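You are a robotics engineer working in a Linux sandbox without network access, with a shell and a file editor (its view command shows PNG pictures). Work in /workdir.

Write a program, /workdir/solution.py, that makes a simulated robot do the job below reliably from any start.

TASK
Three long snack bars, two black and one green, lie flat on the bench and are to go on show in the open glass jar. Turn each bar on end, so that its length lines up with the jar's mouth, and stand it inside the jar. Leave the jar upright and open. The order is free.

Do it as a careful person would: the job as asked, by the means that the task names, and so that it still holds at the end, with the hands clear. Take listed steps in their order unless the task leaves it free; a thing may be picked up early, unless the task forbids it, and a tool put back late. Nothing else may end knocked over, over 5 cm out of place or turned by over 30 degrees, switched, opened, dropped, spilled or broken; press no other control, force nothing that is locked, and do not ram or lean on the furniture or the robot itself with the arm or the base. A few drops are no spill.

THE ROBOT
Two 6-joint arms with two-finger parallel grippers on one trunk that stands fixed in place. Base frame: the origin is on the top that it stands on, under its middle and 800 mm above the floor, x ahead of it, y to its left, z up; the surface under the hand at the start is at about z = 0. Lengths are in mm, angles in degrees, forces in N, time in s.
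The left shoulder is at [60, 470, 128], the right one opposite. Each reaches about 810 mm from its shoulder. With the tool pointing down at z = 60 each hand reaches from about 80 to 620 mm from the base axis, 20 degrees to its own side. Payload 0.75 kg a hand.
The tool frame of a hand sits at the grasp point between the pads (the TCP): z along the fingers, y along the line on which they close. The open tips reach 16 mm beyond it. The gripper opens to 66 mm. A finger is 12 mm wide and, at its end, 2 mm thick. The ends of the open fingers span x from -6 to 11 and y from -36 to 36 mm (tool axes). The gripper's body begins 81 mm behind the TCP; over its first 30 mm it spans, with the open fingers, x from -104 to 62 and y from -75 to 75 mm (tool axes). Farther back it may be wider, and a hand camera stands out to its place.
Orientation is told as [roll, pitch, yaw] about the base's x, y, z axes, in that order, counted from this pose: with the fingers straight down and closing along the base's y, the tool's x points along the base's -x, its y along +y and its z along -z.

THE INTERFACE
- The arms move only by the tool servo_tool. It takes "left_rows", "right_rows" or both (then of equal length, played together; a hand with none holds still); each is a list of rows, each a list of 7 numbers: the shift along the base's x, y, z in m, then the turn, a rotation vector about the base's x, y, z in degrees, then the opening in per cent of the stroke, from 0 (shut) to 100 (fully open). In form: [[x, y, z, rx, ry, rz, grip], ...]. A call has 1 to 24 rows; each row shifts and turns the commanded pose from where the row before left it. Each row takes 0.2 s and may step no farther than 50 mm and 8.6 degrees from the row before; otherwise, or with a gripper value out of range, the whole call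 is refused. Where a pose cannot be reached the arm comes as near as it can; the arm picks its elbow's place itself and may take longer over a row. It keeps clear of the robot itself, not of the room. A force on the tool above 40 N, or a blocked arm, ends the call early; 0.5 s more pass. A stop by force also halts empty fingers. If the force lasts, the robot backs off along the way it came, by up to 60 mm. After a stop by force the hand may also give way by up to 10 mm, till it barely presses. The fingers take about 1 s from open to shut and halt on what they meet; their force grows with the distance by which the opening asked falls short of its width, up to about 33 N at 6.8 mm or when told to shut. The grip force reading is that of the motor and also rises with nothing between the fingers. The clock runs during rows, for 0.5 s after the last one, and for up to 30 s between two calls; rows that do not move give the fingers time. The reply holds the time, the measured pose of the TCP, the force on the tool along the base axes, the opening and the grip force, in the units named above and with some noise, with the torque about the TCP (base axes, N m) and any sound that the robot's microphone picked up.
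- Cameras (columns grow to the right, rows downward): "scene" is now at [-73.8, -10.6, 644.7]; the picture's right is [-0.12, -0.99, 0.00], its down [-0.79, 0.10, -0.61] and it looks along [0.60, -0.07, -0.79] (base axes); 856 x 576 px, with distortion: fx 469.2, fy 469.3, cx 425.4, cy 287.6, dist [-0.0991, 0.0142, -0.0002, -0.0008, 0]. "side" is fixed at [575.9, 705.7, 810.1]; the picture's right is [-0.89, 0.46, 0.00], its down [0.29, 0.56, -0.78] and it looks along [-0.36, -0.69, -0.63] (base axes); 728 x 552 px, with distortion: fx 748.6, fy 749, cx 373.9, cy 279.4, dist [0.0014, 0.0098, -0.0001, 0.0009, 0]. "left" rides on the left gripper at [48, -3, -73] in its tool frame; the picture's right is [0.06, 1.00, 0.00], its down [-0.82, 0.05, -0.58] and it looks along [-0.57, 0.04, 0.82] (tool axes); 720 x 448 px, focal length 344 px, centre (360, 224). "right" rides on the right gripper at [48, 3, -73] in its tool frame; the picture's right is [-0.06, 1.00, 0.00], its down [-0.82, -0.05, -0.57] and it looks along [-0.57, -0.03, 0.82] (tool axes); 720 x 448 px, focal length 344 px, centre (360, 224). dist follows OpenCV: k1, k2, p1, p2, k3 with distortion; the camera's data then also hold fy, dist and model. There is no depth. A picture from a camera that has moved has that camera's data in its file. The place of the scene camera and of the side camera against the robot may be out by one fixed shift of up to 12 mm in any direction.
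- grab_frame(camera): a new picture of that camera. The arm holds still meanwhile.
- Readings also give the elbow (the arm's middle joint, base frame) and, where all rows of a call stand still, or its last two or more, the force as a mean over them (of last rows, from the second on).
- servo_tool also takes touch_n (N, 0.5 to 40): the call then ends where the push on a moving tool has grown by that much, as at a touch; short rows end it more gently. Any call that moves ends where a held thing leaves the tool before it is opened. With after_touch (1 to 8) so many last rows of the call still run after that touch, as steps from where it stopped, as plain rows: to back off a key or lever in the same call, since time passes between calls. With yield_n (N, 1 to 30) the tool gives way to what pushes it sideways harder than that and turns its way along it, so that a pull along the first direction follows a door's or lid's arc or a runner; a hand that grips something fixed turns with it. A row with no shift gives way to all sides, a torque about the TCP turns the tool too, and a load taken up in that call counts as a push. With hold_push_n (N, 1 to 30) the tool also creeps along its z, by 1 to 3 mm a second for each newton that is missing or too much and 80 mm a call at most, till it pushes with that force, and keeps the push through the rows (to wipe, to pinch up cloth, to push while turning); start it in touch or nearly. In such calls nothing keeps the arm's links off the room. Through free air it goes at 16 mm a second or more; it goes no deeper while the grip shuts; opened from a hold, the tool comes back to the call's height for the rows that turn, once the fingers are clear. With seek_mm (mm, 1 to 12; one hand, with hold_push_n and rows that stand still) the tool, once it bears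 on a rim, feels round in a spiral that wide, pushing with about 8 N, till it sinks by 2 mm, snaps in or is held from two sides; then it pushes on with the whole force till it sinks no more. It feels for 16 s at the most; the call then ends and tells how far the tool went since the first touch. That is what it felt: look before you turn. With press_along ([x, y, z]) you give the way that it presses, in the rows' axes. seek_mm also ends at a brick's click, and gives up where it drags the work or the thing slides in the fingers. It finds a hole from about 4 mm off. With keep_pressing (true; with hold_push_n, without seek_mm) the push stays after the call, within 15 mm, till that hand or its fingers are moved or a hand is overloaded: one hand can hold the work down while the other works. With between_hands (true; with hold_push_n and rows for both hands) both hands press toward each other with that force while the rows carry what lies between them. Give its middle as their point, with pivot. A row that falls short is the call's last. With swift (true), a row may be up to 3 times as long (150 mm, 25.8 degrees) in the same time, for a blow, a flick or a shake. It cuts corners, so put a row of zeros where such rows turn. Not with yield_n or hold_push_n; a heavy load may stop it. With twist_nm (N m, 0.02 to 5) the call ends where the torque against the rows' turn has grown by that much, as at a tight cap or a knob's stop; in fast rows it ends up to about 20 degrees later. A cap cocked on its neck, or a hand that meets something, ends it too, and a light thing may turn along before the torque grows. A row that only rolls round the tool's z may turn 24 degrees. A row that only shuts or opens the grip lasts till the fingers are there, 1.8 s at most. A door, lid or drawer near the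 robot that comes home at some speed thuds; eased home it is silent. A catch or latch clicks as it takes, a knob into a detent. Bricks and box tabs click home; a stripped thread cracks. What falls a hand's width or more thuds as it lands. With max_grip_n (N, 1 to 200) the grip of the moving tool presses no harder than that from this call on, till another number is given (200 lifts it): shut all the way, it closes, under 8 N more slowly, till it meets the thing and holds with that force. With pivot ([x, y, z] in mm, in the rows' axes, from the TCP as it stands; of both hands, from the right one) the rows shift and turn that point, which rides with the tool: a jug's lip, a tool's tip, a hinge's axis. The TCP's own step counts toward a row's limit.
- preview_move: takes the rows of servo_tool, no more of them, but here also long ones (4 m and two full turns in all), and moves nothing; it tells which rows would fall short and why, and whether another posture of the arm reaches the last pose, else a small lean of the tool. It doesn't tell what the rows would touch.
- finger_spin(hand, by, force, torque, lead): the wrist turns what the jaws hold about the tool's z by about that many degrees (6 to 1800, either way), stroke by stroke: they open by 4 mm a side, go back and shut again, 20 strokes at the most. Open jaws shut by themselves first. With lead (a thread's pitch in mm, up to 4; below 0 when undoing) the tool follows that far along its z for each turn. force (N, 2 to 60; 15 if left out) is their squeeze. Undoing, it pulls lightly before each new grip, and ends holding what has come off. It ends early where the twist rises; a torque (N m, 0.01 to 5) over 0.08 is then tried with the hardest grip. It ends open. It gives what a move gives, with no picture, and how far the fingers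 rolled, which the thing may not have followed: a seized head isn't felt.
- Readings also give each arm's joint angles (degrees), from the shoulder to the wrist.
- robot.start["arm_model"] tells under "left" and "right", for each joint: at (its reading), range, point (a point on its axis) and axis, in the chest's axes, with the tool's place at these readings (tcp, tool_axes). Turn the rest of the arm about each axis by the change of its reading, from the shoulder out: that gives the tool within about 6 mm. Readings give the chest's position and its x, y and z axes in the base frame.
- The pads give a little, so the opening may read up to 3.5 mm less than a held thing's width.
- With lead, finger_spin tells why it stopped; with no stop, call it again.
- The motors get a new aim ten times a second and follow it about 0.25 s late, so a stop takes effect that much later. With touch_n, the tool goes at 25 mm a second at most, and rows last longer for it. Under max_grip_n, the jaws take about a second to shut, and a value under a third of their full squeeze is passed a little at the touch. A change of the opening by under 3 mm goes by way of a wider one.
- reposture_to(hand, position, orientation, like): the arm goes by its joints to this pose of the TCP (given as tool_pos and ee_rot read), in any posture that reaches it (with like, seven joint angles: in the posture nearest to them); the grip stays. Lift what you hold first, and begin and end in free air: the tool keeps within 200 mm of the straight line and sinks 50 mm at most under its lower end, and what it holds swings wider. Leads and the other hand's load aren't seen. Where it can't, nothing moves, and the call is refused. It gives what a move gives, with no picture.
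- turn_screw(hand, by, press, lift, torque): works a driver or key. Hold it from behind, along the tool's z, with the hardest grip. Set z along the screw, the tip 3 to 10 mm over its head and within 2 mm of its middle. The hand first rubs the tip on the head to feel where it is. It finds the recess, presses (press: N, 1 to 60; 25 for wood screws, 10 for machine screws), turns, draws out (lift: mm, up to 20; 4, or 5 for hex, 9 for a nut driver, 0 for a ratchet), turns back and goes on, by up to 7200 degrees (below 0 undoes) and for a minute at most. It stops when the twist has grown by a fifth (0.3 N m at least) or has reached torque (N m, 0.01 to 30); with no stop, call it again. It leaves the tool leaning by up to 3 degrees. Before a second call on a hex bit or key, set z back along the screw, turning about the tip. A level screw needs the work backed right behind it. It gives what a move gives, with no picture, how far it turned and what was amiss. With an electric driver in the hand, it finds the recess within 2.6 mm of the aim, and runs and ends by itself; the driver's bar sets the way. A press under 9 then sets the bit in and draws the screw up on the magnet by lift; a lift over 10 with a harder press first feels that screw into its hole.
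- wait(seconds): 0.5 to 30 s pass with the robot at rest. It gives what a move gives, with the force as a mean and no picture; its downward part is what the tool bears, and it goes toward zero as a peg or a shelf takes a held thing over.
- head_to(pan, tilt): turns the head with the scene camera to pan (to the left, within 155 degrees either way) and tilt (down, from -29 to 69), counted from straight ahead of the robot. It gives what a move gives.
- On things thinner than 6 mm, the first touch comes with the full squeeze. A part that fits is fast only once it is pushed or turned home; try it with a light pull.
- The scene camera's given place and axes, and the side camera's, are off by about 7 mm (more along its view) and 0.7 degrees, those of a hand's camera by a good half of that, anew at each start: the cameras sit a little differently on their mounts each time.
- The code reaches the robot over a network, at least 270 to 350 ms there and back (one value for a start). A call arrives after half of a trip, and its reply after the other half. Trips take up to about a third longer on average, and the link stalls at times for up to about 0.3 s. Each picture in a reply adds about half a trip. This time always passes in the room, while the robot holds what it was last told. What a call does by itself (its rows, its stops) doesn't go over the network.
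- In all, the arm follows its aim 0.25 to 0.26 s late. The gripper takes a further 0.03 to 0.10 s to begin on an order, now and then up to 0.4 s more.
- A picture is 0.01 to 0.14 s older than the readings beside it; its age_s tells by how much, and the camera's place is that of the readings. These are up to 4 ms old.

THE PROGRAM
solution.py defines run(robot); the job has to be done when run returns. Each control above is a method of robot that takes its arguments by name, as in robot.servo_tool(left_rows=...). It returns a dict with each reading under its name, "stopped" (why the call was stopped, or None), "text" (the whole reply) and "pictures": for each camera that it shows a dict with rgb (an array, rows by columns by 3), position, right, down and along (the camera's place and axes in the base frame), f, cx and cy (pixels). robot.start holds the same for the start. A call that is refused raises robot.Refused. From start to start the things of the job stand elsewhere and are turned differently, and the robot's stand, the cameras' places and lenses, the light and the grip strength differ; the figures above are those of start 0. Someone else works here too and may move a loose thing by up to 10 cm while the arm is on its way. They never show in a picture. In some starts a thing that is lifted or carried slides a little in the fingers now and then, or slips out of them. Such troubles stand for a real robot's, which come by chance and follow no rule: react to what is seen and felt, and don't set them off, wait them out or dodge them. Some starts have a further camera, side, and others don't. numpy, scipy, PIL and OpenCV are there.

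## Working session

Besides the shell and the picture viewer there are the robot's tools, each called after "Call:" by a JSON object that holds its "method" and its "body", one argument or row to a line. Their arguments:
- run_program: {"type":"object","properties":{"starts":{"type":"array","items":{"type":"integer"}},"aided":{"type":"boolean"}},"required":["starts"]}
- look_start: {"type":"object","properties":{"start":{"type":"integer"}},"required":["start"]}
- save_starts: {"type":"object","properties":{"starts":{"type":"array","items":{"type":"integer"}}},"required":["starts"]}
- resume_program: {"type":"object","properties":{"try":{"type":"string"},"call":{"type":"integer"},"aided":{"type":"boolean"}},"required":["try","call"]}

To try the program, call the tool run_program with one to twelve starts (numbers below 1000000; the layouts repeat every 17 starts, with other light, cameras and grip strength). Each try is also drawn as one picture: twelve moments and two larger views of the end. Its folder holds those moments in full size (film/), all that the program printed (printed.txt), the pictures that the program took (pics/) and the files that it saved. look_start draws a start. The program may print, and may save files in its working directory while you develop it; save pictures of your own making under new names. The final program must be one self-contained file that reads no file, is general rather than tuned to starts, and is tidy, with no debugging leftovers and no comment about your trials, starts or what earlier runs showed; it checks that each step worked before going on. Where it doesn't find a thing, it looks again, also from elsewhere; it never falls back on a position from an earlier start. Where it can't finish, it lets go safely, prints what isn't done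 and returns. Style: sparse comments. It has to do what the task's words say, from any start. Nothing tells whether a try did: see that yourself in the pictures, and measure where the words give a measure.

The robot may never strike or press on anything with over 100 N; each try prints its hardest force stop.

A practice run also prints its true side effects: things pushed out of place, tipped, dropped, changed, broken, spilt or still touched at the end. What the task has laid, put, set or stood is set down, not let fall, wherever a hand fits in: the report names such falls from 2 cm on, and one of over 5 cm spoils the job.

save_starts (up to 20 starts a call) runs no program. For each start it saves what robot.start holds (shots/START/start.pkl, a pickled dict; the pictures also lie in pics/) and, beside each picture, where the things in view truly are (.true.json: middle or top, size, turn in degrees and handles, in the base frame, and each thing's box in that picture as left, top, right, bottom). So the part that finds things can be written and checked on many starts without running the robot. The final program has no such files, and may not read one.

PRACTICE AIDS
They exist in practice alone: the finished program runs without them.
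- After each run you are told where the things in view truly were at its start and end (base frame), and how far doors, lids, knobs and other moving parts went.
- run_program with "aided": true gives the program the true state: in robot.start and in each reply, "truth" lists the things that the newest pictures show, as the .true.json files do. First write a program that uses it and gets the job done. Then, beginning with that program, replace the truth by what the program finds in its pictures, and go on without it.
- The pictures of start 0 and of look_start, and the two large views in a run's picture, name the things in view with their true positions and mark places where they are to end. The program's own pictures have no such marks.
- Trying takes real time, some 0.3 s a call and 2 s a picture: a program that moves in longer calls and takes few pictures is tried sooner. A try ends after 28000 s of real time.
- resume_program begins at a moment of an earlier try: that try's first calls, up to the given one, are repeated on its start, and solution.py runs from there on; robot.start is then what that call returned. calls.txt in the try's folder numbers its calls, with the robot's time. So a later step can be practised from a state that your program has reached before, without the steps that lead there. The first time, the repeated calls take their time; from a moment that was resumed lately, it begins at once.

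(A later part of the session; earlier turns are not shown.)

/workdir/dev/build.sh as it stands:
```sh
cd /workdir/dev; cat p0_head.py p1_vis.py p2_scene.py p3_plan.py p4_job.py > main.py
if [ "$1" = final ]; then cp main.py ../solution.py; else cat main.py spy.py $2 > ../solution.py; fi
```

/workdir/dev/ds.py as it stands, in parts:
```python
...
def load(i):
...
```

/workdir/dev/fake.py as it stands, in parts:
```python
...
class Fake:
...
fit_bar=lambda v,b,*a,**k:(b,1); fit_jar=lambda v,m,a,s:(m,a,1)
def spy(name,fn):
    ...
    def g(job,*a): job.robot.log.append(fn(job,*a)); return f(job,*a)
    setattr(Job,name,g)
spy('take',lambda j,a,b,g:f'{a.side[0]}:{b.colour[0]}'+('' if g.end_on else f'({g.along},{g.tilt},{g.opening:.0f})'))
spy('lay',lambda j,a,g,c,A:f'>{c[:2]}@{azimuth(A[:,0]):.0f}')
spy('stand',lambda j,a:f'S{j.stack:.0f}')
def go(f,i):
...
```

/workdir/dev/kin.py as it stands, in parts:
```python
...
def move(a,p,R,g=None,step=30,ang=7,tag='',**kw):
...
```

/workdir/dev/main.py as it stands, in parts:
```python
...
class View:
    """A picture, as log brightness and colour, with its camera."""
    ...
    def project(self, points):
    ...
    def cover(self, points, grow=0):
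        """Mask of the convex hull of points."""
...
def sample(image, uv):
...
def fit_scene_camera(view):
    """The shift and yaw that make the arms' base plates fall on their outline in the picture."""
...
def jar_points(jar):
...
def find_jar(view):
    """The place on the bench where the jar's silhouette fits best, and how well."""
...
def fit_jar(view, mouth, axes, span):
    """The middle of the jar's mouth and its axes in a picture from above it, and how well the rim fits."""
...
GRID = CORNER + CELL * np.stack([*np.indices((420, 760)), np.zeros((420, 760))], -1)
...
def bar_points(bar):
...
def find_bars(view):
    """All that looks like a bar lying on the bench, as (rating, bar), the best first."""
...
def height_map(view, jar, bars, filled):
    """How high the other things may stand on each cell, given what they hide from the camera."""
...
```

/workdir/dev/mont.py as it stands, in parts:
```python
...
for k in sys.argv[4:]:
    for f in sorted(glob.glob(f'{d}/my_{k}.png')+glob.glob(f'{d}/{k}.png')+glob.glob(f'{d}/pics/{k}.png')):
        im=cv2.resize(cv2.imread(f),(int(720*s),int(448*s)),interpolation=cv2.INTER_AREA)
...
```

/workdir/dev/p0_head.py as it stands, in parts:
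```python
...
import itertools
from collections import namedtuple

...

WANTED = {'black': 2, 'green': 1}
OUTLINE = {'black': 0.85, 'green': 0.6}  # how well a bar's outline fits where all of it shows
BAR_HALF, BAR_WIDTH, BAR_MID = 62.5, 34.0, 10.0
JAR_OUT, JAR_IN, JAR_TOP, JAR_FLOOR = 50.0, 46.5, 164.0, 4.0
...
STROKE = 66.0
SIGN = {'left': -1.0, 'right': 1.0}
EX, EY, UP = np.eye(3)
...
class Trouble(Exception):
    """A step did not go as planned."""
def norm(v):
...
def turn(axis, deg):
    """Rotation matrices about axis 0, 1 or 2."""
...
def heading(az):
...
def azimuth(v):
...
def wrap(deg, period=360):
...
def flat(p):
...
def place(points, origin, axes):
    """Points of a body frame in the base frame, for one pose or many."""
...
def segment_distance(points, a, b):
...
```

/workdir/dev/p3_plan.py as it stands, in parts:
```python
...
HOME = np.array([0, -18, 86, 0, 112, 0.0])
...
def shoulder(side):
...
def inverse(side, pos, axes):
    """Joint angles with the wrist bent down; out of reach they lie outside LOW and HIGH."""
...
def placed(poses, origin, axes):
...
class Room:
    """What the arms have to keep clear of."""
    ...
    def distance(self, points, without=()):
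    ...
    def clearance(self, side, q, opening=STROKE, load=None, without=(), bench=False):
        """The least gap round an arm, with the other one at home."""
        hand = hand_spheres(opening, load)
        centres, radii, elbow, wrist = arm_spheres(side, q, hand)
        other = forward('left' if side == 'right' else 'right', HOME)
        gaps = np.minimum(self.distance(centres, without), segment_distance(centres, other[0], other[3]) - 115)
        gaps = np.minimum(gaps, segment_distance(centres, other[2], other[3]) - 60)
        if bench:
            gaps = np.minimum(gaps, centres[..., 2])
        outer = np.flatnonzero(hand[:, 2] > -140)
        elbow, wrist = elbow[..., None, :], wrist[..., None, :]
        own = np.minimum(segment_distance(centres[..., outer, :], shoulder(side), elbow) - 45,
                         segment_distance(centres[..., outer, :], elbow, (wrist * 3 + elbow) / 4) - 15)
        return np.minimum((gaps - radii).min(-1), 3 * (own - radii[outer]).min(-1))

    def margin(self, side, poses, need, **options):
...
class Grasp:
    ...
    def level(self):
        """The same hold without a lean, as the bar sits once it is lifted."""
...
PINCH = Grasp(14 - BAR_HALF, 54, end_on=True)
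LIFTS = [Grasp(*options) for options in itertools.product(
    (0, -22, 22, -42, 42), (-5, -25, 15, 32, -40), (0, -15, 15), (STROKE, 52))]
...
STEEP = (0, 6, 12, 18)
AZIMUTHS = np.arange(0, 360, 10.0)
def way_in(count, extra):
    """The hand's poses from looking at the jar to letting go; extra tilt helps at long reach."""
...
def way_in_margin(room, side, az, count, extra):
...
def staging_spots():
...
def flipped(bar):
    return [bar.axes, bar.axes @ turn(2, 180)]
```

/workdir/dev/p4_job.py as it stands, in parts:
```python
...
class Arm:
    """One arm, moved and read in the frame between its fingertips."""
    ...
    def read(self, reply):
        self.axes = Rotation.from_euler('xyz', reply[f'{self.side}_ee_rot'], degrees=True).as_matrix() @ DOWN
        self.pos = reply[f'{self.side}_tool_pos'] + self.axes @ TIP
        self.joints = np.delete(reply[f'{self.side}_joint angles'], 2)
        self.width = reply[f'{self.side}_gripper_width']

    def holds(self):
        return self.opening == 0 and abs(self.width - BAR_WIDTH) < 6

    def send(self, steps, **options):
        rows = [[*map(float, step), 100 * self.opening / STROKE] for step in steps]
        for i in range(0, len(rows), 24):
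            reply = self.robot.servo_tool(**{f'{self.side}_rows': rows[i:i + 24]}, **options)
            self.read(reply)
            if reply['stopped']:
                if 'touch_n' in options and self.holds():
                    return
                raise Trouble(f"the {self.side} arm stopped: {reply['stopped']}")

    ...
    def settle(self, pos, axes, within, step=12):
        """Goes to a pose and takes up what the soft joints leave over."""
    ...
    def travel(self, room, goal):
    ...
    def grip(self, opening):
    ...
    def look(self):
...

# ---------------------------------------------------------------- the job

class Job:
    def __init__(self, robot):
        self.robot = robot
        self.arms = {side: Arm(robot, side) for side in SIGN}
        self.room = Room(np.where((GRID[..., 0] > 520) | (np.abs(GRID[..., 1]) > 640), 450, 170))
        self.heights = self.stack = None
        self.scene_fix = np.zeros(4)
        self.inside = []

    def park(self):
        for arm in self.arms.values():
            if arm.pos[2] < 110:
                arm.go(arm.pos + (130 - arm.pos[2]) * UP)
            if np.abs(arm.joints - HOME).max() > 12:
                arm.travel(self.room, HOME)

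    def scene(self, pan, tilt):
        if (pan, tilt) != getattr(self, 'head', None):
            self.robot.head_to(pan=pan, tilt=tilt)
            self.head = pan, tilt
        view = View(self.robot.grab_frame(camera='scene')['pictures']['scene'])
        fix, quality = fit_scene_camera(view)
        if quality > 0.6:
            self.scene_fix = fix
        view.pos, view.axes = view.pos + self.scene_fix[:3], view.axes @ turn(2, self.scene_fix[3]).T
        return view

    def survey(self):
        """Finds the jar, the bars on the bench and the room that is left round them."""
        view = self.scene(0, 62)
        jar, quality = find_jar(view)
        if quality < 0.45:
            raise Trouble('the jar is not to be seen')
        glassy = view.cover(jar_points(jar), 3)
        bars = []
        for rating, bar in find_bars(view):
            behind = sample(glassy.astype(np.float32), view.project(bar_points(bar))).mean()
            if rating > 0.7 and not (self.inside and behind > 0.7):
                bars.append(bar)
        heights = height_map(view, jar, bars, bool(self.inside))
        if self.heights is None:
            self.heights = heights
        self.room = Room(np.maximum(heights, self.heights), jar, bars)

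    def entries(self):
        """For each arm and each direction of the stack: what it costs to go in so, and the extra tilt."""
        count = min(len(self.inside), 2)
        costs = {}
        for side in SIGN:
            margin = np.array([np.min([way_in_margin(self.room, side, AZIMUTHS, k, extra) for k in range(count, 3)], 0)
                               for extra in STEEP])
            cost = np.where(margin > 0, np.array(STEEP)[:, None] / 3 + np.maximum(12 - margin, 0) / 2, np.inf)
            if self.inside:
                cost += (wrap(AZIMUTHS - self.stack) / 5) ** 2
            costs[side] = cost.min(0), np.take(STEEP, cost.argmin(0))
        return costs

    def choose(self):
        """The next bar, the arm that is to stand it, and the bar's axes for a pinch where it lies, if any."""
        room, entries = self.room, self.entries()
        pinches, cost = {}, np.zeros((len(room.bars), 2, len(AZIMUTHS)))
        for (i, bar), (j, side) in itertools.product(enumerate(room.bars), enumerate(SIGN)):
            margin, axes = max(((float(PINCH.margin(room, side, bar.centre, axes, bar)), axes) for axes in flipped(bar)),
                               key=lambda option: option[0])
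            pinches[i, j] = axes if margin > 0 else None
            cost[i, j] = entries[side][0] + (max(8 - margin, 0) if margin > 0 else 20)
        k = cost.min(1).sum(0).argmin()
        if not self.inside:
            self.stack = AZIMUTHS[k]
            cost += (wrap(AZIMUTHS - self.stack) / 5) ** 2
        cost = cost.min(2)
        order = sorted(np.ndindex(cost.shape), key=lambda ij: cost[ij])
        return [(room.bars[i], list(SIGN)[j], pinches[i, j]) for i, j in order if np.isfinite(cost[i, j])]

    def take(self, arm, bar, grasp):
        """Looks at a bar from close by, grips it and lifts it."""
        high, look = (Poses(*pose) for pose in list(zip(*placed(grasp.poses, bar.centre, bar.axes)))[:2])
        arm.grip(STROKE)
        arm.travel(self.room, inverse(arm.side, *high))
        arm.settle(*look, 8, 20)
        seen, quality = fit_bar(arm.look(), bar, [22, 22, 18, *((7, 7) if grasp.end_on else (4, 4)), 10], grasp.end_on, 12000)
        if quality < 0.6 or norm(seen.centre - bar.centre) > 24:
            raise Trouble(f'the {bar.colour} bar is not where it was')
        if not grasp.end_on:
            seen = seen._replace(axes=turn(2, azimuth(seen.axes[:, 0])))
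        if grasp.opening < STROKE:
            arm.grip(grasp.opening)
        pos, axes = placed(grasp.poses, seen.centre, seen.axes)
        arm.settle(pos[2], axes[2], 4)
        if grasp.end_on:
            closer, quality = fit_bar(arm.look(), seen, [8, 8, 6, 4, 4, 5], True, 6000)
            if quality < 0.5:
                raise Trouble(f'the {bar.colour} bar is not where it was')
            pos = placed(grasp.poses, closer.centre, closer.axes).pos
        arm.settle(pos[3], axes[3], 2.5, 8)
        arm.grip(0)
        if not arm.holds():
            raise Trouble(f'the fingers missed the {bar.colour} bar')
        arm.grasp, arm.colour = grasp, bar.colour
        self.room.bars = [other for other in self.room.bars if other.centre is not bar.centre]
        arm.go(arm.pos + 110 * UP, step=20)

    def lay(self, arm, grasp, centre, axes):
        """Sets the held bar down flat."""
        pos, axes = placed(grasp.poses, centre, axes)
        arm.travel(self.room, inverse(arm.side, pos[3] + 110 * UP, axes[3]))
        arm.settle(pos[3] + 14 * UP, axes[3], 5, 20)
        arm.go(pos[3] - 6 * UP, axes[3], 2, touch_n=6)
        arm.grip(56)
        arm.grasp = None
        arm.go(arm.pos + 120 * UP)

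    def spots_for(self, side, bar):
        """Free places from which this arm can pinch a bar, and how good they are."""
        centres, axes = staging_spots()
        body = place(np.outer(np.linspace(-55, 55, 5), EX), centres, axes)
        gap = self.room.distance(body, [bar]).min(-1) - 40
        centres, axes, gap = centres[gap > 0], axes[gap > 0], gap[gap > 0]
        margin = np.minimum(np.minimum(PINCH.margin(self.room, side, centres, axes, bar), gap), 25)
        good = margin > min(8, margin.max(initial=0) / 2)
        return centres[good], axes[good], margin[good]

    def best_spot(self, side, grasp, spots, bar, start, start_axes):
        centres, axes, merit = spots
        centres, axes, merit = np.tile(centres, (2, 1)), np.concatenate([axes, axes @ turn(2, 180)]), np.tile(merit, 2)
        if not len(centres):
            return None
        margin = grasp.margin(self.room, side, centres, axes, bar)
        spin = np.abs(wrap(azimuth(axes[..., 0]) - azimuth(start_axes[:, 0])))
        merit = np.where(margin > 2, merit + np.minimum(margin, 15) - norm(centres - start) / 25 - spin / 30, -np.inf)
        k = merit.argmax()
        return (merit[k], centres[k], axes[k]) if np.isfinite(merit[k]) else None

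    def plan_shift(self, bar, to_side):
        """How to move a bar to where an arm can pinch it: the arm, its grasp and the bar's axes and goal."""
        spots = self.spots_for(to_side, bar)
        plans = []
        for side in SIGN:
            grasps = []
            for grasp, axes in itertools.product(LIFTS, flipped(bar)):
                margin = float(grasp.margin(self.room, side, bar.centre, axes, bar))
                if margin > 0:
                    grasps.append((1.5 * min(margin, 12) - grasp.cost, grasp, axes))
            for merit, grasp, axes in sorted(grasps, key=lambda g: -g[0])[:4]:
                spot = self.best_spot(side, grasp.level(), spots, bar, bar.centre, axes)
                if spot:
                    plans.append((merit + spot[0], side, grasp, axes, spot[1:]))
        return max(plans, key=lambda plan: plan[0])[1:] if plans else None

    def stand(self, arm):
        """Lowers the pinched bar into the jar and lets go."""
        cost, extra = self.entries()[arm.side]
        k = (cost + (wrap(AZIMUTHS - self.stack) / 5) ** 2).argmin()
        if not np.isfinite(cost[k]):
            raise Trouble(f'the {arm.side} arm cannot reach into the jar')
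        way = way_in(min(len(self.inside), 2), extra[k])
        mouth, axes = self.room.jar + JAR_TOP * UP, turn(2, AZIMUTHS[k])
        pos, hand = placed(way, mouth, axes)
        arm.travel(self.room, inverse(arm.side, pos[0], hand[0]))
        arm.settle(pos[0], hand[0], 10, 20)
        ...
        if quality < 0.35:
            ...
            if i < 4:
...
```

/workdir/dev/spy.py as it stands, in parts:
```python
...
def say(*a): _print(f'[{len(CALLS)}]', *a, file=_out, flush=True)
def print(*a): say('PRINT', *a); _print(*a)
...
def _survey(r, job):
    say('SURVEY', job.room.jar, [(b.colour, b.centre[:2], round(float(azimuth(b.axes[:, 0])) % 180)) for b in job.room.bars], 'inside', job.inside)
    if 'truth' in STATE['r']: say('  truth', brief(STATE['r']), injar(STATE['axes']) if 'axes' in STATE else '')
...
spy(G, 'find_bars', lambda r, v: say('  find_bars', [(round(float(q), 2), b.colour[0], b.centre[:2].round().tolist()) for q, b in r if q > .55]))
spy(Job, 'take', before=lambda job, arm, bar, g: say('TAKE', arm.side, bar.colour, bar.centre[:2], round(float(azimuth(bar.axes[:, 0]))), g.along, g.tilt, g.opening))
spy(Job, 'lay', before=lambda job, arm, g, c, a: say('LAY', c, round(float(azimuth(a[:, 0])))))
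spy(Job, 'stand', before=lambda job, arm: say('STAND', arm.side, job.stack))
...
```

View /workdir/pics/z.png

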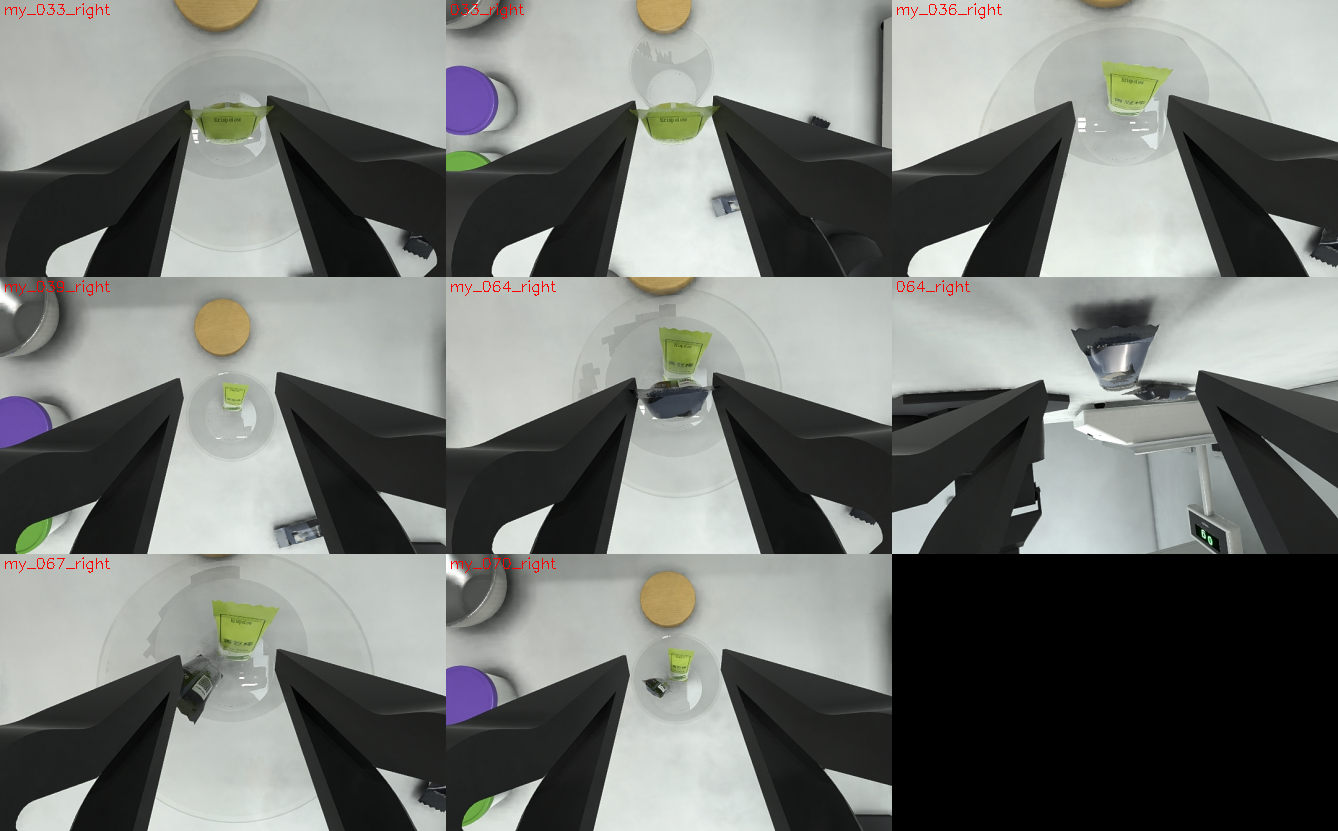

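```bash
cd /workdir/dev && sed -i "s#glob.glob(f'{d}/my_{k}.png')+glob.glob(f'{d}/{k}.png')+glob.glob(f'{d}/pics/{k}.png')#glob.glob(f'{d}/my_{k}.png')+glob.glob(f'{d}/{k}.png')#" mont.py && python3 - <<'EOF'
import re
s=open('p3_plan.py').read()
s=s.replace("""        return np.minimum((gaps - radii).min(-1), 3 * (own - radii[outer]).min(-1))
""","""        foot = segment_distance(centres[..., outer, :], flat(shoulder(side)), shoulder(side) - 40 * UP) - 108
        return np.minimum((gaps - radii).min(-1), 3 * (np.minimum(own, foot) - radii[outer]).min(-1))
""")
open('p3_plan.py','w').write(s)

s=open('p4_job.py').read()
a=s.index('class Job:')
s=s[:a]+'''class Job:
    def __init__(self, robot):
        self.robot = robot
        self.arms = {side: Arm(robot, side) for side in SIGN}
        self.room = Room(np.where((GRID[..., 0] > 520) | (np.abs(GRID[..., 1]) > 640), 450, 170))
        self.heights = self.stack = self.head = self.trying = None
        self.scene_fix = np.zeros(4)
        self.inside, self.failed = [], []

    def missing(self):
        return list((WANTED - Counter(self.inside)).elements())

    def failures(self, side, what, centre, direction):
        """How often this arm has failed at this very move."""
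        count = np.zeros(np.broadcast_shapes(centre.shape, direction.shape)[:-1])
        for old_side, old_what, old_centre, old_direction in self.failed:
            if old_side == side and old_what == what:
                count += (norm(centre - old_centre) < 20) & (norm(direction - old_direction) < 0.3)
        return count

    def park(self):
        for arm in self.arms.values():
            over_jar = self.room.jar is not None and norm(flat(arm.pos - self.room.jar)) < JAR_OUT
            height = JAR_TOP + 135 if over_jar else 130
            if arm.pos[2] < height - 20:
                arm.go(flat(arm.pos) + height * UP, step=20)
            if np.abs(arm.joints - HOME).max() > 12:
                arm.travel(self.room, HOME)

    def scene(self, pan, tilt):
        if (pan, tilt) != self.head:
            self.robot.head_to(pan=pan, tilt=tilt)
            self.head = pan, tilt
        view = View(self.robot.grab_frame(camera='scene')['pictures']['scene'])
        fix, quality = fit_scene_camera(view)
        if quality > 0.6:
            self.scene_fix = fix
        view.pos, view.axes = view.pos + self.scene_fix[:3], view.axes @ turn(2, self.scene_fix[3]).T
        return view

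    def bars_in(self, view, jar):
        glassy = view.cover(jar_points(jar), 3).astype(np.float32)
        return [bar for rating, bar in find_bars(view) if rating > 0.7
                and not (self.inside and sample(glassy, view.project(bar_points(bar))).mean() > 0.7)]

    def survey(self):
        """Finds the jar, the bars on the bench and the room that is left round them."""
        for head in HEAD_POSES:
            view = self.scene(*head)
            jar, quality = find_jar(view)
            if quality > 0.45:
                break
        else:
            raise Trouble('the jar is not to be seen standing')
        bars = self.bars_in(view, jar)
        heights = height_map(view, jar, bars, bool(self.inside))
        if self.heights is None:
            self.heights = heights
        self.room = Room(np.maximum(heights, self.heights), jar, bars)

    def search(self):
        """Looks for bars from other places."""
        for head in HEAD_POSES[1:]:
            self.room.bars = self.bars_in(self.scene(*head), self.room.jar)
            if self.room.bars:
                return

    def entries(self):
        """For each arm and each direction of the stack: what it costs to go in so, and the extra tilt."""
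        count = min(len(self.inside), 2)
        costs = {}
        for side in SIGN:
            margin = np.array([np.min([way_in_margin(self.room, side, AZIMUTHS, k, extra) for k in range(count, 3)], 0)
                               for extra in STEEP])
            cost = np.where(margin > 0, np.array(STEEP)[:, None] / 3 + np.maximum(12 - margin, 0) / 2, np.inf)
            cost += 20 * self.failures(side, 'stand', self.room.jar, heading(AZIMUTHS))
            if self.inside:
                cost += (wrap(AZIMUTHS - self.stack) / 5) ** 2
            costs[side] = cost.min(0), np.take(STEEP, cost.argmin(0))
        return costs

    def choose(self):
        """Bars with the arm that is to stand them and their axes for a pinch where they lie, the best first."""
        room, entries = self.room, self.entries()
        pinches, cost = {}, np.zeros((len(room.bars), 2, len(AZIMUTHS)))
        for (i, bar), (j, side) in itertools.product(enumerate(room.bars), enumerate(SIGN)):
            axes = flipped(bar)
            margin = PINCH.margin(room, side, bar.centre, axes, bar)
            failures = self.failures(side, PINCH, bar.centre, axes[..., 0])
            price = np.where((margin > 0) & (failures < 2), np.maximum(8 - margin, 0) + 10 * failures, np.inf)
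            pinches[i, j] = axes[price.argmin()] if price.min() < 20 else None
            cost[i, j] = entries[side][0] + min(price.min(), 20) + 5 * self.failures(None, None, bar.centre, UP)
        if not self.inside:
            self.stack = AZIMUTHS[cost.min(1).sum(0).argmin()]
            cost += (wrap(AZIMUTHS - self.stack) / 5) ** 2
        cost = cost.min(2)
        order = sorted(np.ndindex(cost.shape), key=lambda ij: cost[ij])
        return [(room.bars[i], list(SIGN)[j], pinches[i, j]) for i, j in order if np.isfinite(cost[i, j])]

    def take(self, arm, bar, axes, grasp):
        """Looks at a bar from close by, grips it and lifts it."""
        self.trying = arm.side, grasp, bar.centre, axes[:, 0]
        pos, hand = placed(grasp.poses, bar.centre, axes)
        arm.grip(STROKE)
        arm.travel(self.room, inverse(arm.side, pos[0], hand[0]))
        arm.settle(pos[1], hand[1], 8, 20)
        span = [22, 22, 18, 7, 7, 10] if grasp.end_on else [22, 22, 18, 4, 4, 10]
        seen, quality = fit_bar(arm.look(), bar._replace(axes=axes), span, grasp.end_on, 12000)
        if quality < 0.6 or norm(seen.centre - bar.centre) > 24:
            raise Trouble(f'the {bar.colour} bar is not where it was')
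        if not grasp.end_on:
            seen = seen._replace(axes=turn(2, azimuth(seen.axes[:, 0])))
        if grasp.opening < STROKE:
            arm.grip(grasp.opening)
        pos, hand = placed(grasp.poses, seen.centre, seen.axes)
        arm.settle(pos[2], hand[2], 4)
        if grasp.end_on:
            seen, quality = fit_bar(arm.look(), seen, [8, 8, 6, 4, 4, 5], True, 6000)
            if quality < 0.5:
                raise Trouble(f'the {bar.colour} bar is not where it was')
            pos = placed(grasp.poses, seen.centre, seen.axes).pos
        arm.settle(pos[3], hand[3], 2.5, 8)
        arm.grip(0)
        if not arm.holds():
            arm.grip(grasp.opening)
            raise Trouble(f'the fingers missed the {bar.colour} bar')
        arm.grasp, arm.colour = grasp, bar.colour
        self.room.bars = [other for other in self.room.bars if other is not bar]
        arm.go(arm.pos + 110 * UP, step=20)
        arm.check_hold()

    def lay(self, arm, centre, axes):
        """Sets the held bar down flat."""
        self.trying = arm.side, 'lay', centre, axes[:, 0]
        pos, hand = placed(arm.grasp.level().poses, centre, axes)
        arm.travel(self.room, inverse(arm.side, pos[3] + 110 * UP, hand[3]))
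        arm.settle(pos[3] + 14 * UP, hand[3], 5, 20)
        arm.go(pos[3] - 6 * UP, hand[3], 2, touch_n=6)
        arm.grip(56)
        arm.go(arm.pos + 120 * UP)

    def spots_for(self, side, bar):
        """Free places from which this arm can pinch a bar, and how good they are."""
        centres, axes = staging_spots()
        body = place(np.outer(np.linspace(-55, 55, 5), EX), centres, axes)
        gap = self.room.distance(body, [bar]).min(-1) - 40
        free = (gap > 0) & (self.failures(side, PINCH, centres, axes[..., 0]) == 0)
        centres, axes = centres[free], axes[free]
        margin = np.minimum(np.minimum(PINCH.margin(self.room, side, centres, axes, bar), gap[free]), 25)
        good = margin > min(8, margin.max(initial=0) / 2)
        return centres[good], axes[good], margin[good]

    def best_spot(self, side, grasp, spots, bar, start, start_axes):
        """The merit, middle and axes of the spot that is best reached with this hold."""
        centres, axes, merit = spots
        if not len(centres):
            return None
        centres, axes, merit = np.tile(centres, (2, 1)), np.concatenate([axes, axes @ turn(2, 180)]), np.tile(merit, 2)
        margin = grasp.level().margin(self.room, side, centres, axes, bar)
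        spin = np.abs(wrap(azimuth(axes[..., 0]) - azimuth(start_axes[:, 0])))
        merit = merit + np.minimum(margin, 15) - norm(centres - start) / 25 - spin / 30
        merit[(margin < 2) | (self.failures(side, 'lay', centres, axes[..., 0]) > 0)] = -np.inf
        k = merit.argmax()
        return (merit[k], centres[k], axes[k]) if np.isfinite(merit[k]) else None

    def plan_shift(self, bar, to_side):
        """How to move a bar to where an arm can pinch it: the arm, its grasp and the bar's axes and goal."""
        spots = self.spots_for(to_side, bar)
        plans = []
        for side in SIGN:
            grasps = []
            for grasp in LIFTS:
                for axes, margin in zip(flipped(bar), grasp.margin(self.room, side, bar.centre, flipped(bar), bar)):
                    if margin > 0 and not self.failures(side, grasp, bar.centre, axes[:, 0]):
                        grasps.append((1.5 * min(margin, 12) - grasp.cost, grasp, axes))
            for merit, grasp, axes in sorted(grasps, key=lambda g: -g[0])[:4]:
                spot = self.best_spot(side, grasp, spots, bar, bar.centre, axes)
                if spot:
                    plans.append((merit + spot[0], side, grasp, axes, spot[1:]))
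        return max(plans, key=lambda plan: plan[0])[1:] if plans else None

    def put_down(self, arm):
        """Lays the held bar where it can be taken anew."""
        entries = self.entries()
        for side in sorted(SIGN, key=lambda side: entries[side][0].min()):
            spot = self.best_spot(arm.side, arm.grasp, self.spots_for(side, None), None,
                                  flat(arm.pos), arm.axes @ arm.grasp.load.axes)
            if spot:
                return self.lay(arm, *spot[1:])
        raise Trouble(f'there is no place to put the {arm.colour} bar down')

    def stand(self, arm):
        """Lowers the pinched bar into the jar and lets go."""
        cost, extra = self.entries()[arm.side]
        k = (cost + (wrap(AZIMUTHS - self.stack) / 5) ** 2).argmin()
        if not np.isfinite(cost[k]):
            return self.put_down(arm)
        self.trying = arm.side, 'stand', self.room.jar, heading(AZIMUTHS[k])
        way = way_in(min(len(self.inside), 2), extra[k])
        mouth, axes = self.room.jar + JAR_TOP * UP, turn(2, AZIMUTHS[k])
        pos, hand = placed(way, mouth, axes)
        arm.travel(self.room, inverse(arm.side, pos[0], hand[0]))
        arm.settle(pos[0], hand[0], 10, 20)
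        mouth, axes, quality = fit_jar(arm.look(), mouth, axes, [24, 24, 22])
        if quality < 0.35:
            raise Trouble('the jar is not where it was')
        for i, within in ((1, 4), (2, 4), (3, 2.5), (4, 2.5)):
            pos, hand = placed(way, mouth, axes)
            arm.settle(pos[i], hand[i], within, 20 if i == 1 else 10)
            arm.check_hold()
            if i < 4:
                mouth, _, quality = fit_jar(arm.look(), mouth, axes, [8, 8, 8])
                if quality < 0.25:
                    raise Trouble('the jar is not where it was')
        arm.grip(BAR_WIDTH + 7)
        self.inside.append(arm.colour)
        arm.look()
        arm.go(pos[3], hand[3], 10)
        arm.go(pos[1], hand[1])
        arm.look()

    def step(self):
        for bar, side, axes in self.choose():
            if axes is not None:
                self.take(self.arms[side], bar, axes, PINCH)
                return self.stand(self.arms[side])
            plan = self.plan_shift(bar, side)
            if plan:
                side, grasp, axes, spot = plan
                self.take(self.arms[side], bar, axes, grasp)
                return self.lay(self.arms[side], *spot)
        raise Trouble('no way was found to take a bar')

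    def holder(self):
        return next((arm for arm in self.arms.values() if arm.grasp), None)

    def work(self):
        for _ in range(16):
            self.trying = None
            try:
                self.park()
                self.survey()
                arm = self.holder()
                if arm and arm.grasp is PINCH:
                    self.stand(arm)
                elif arm:
                    self.put_down(arm)
                else:
                    if self.missing() and not self.room.bars:
                        self.search()
                    if not self.room.bars:
                        return
                    self.step()
            except (Trouble, self.robot.Refused) as trouble:
                print(trouble)
                if self.trying:
                    self.failed.append(self.trying)


def run(robot):
    job = Job(robot)
    job.work()
    if job.missing():
        print('not in the jar:', job.missing())
'''
s=s.replace('''        self.width = reply[f'{self.side}_gripper_width']
''','''        self.width = reply[f'{self.side}_gripper_width']
        if self.grasp and not self.holds():
            self.grasp = None
''')
s=s.replace('''    def send(self''','''    def check_hold(self):
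        if not self.grasp:
            raise Trouble(f'the {self.colour} bar has slipped out')

    def send(self''')
s=s.replace(" + 5 * self.failures(None, None, bar.centre, UP)","")
s=s.replace('''# ---------------------------------------------------------------- the job
''','''# ---------------------------------------------------------------- the job

HEAD_POSES = [(0, 62), (-25, 55), (25, 55)]

''')
open('p4_job.py','w').write(s)
s=open('p0_head.py').read()
s=s.replace("import namedtuple","import Counter, namedtuple").replace("WANTED = {'black': 2, 'green': 1}","WANTED = Counter(black=2, green=1)")
open('p0_head.py','w').write(s)
s=open('p3_plan.py').read()
s=s.replace("return [bar.axes, bar.axes @ turn(2, 180)]","return bar.axes @ turn(2, np.array([0, 180]))")
open('p3_plan.py','w').write(s)

s=open('fake.py').read()
s=s.replace("spy('take',lambda j,a,b,g:","spy('take',lambda j,a,b,A,g:").replace("spy('lay',lambda j,a,g,c,A:","spy('lay',lambda j,a,c,A:")
open('fake.py','w').write(s)
s=open('spy.py').read()
s=s.replace("lambda job, arm, bar, g: say('TAKE', arm.side, bar.colour, bar.centre[:2], round(float(azimuth(bar.axes[:, 0]))), g.along, g.tilt, g.opening)","lambda job, arm, bar, A, g: say('TAKE', arm.side, bar.colour, bar.centre[:2].round(), round(float(azimuth(A[:, 0]))), *(() if g.end_on else (g.along, g.tilt, g.opening)))").replace("lambda job, arm, g, c, a:","lambda job, arm, c, a:")
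s=s.replace("[(b.colour, b.centre[:2], round(float(azimuth(b.axes[:, 0])) % 180)) for b in job.room.bars], 'inside', job.inside)","[(b.colour[0], *b.centre[:2].round().astype(int).tolist(), round(float(azimuth(b.axes[:, 0])) % 180)) for b in job.room.bars], 'inside', len(job.inside))")
open('spy.py','w').write(s)
EOF
sh build.sh && timeout 560 python3 fake.py 0 1 2 3 4 5 6 7 8 9 10 11 12 13 14 15 16
```

```text
0 OK 602 10 r:b(0,-5,66) >[ 210. -120.]@-45 r:b S0 r:b(0,-5,66) >[ 370. -280.]@-45 r:b S0 l:g(0,-5,66) >[130. 160.]@-60 r:g S0
1 OK 494 6 l:b S220 r:b(0,-5,66) >[ 290. -120.]@75 l:b S220 l:g(42,-25,66) >[290. 200.]@0 l:g S220
2 OK 567 9 r:b S10 r:b(0,-5,66) >[ 370. -280.]@135 r:b S10 l:g(0,-5,66) >[130. 160.]@-60 r:g S10
3 OK 483 6 r:g S0 r:b S0 r:b(0,-25,66) >[ 450. -360.]@150 r:b S0
4 OK 468 5 r:b S0 r:b S0 l:g(-22,-5,66) >[170. -40.]@-60 r:g S0
5 OK 486 7 LIMIT[ 56.  15.  41.   1. 122.  54.] l:g S220 r:b(0,-5,66) >[330. -80.]@75 l:b S220 r:b(0,-5,66) >[330. -80.]@75 l:b S220
6 OK 469 4 r:b S10 r:b S10 l:g(-22,-5,66) >[370.  40.]@-90 r:g S10
7 OK 459 5 r:b S0 r:g S0 r:b(0,-5,66) >[ 330. -200.]@-15 r:b S0
8 OK 544 7 r:b S0 r:b(0,-5,66) >[ 130. -240.]@-30 r:b S0 l:g(0,-5,66) >[250.   0.]@30 r:g S0
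9 OK 473 5 r:b S0 r:b S0 l:g(0,-5,66) >[330.  40.]@-75 r:g S0
10 OK 485 8 l:b S250 l:g(0,-5,66) >[410. 400.]@60 l:g S250 l:b(0,-5,66) >[170.  80.]@30 l:b S250
11 OK 652 10 r:b(0,-25,66) >[ 450. -400.]@150 r:b S0 r:b(0,-5,66) >[ 290. -280.]@-30 r:b S0 l:g(0,-5,66) >[290.  40.]@-150 r:g S0
12 OK 491 6 r:g S0 r:b S0 r:b(0,-5,66) >[ 330. -280.]@150 r:b S0
13 OK 615 9 r:g S0 r:b(0,-5,66) >[250. -40.]@-150 r:b S0 r:b(0,-40,66) >[370.   0.]@180 r:b S0
14 OK 494 6 l:b S0 l:b S0 l:g(0,-25,66) >[290. 120.]@165 l:g S0
15 OK 460 8 r:b S0 r:b S0 l:g(0,-5,66) >[290.   0.]@-60 r:g S0
16 OK 447 8 l:b S270 l:g S270 l:b(0,-5,66) >[410. 120.]@-165 l:b S270
```

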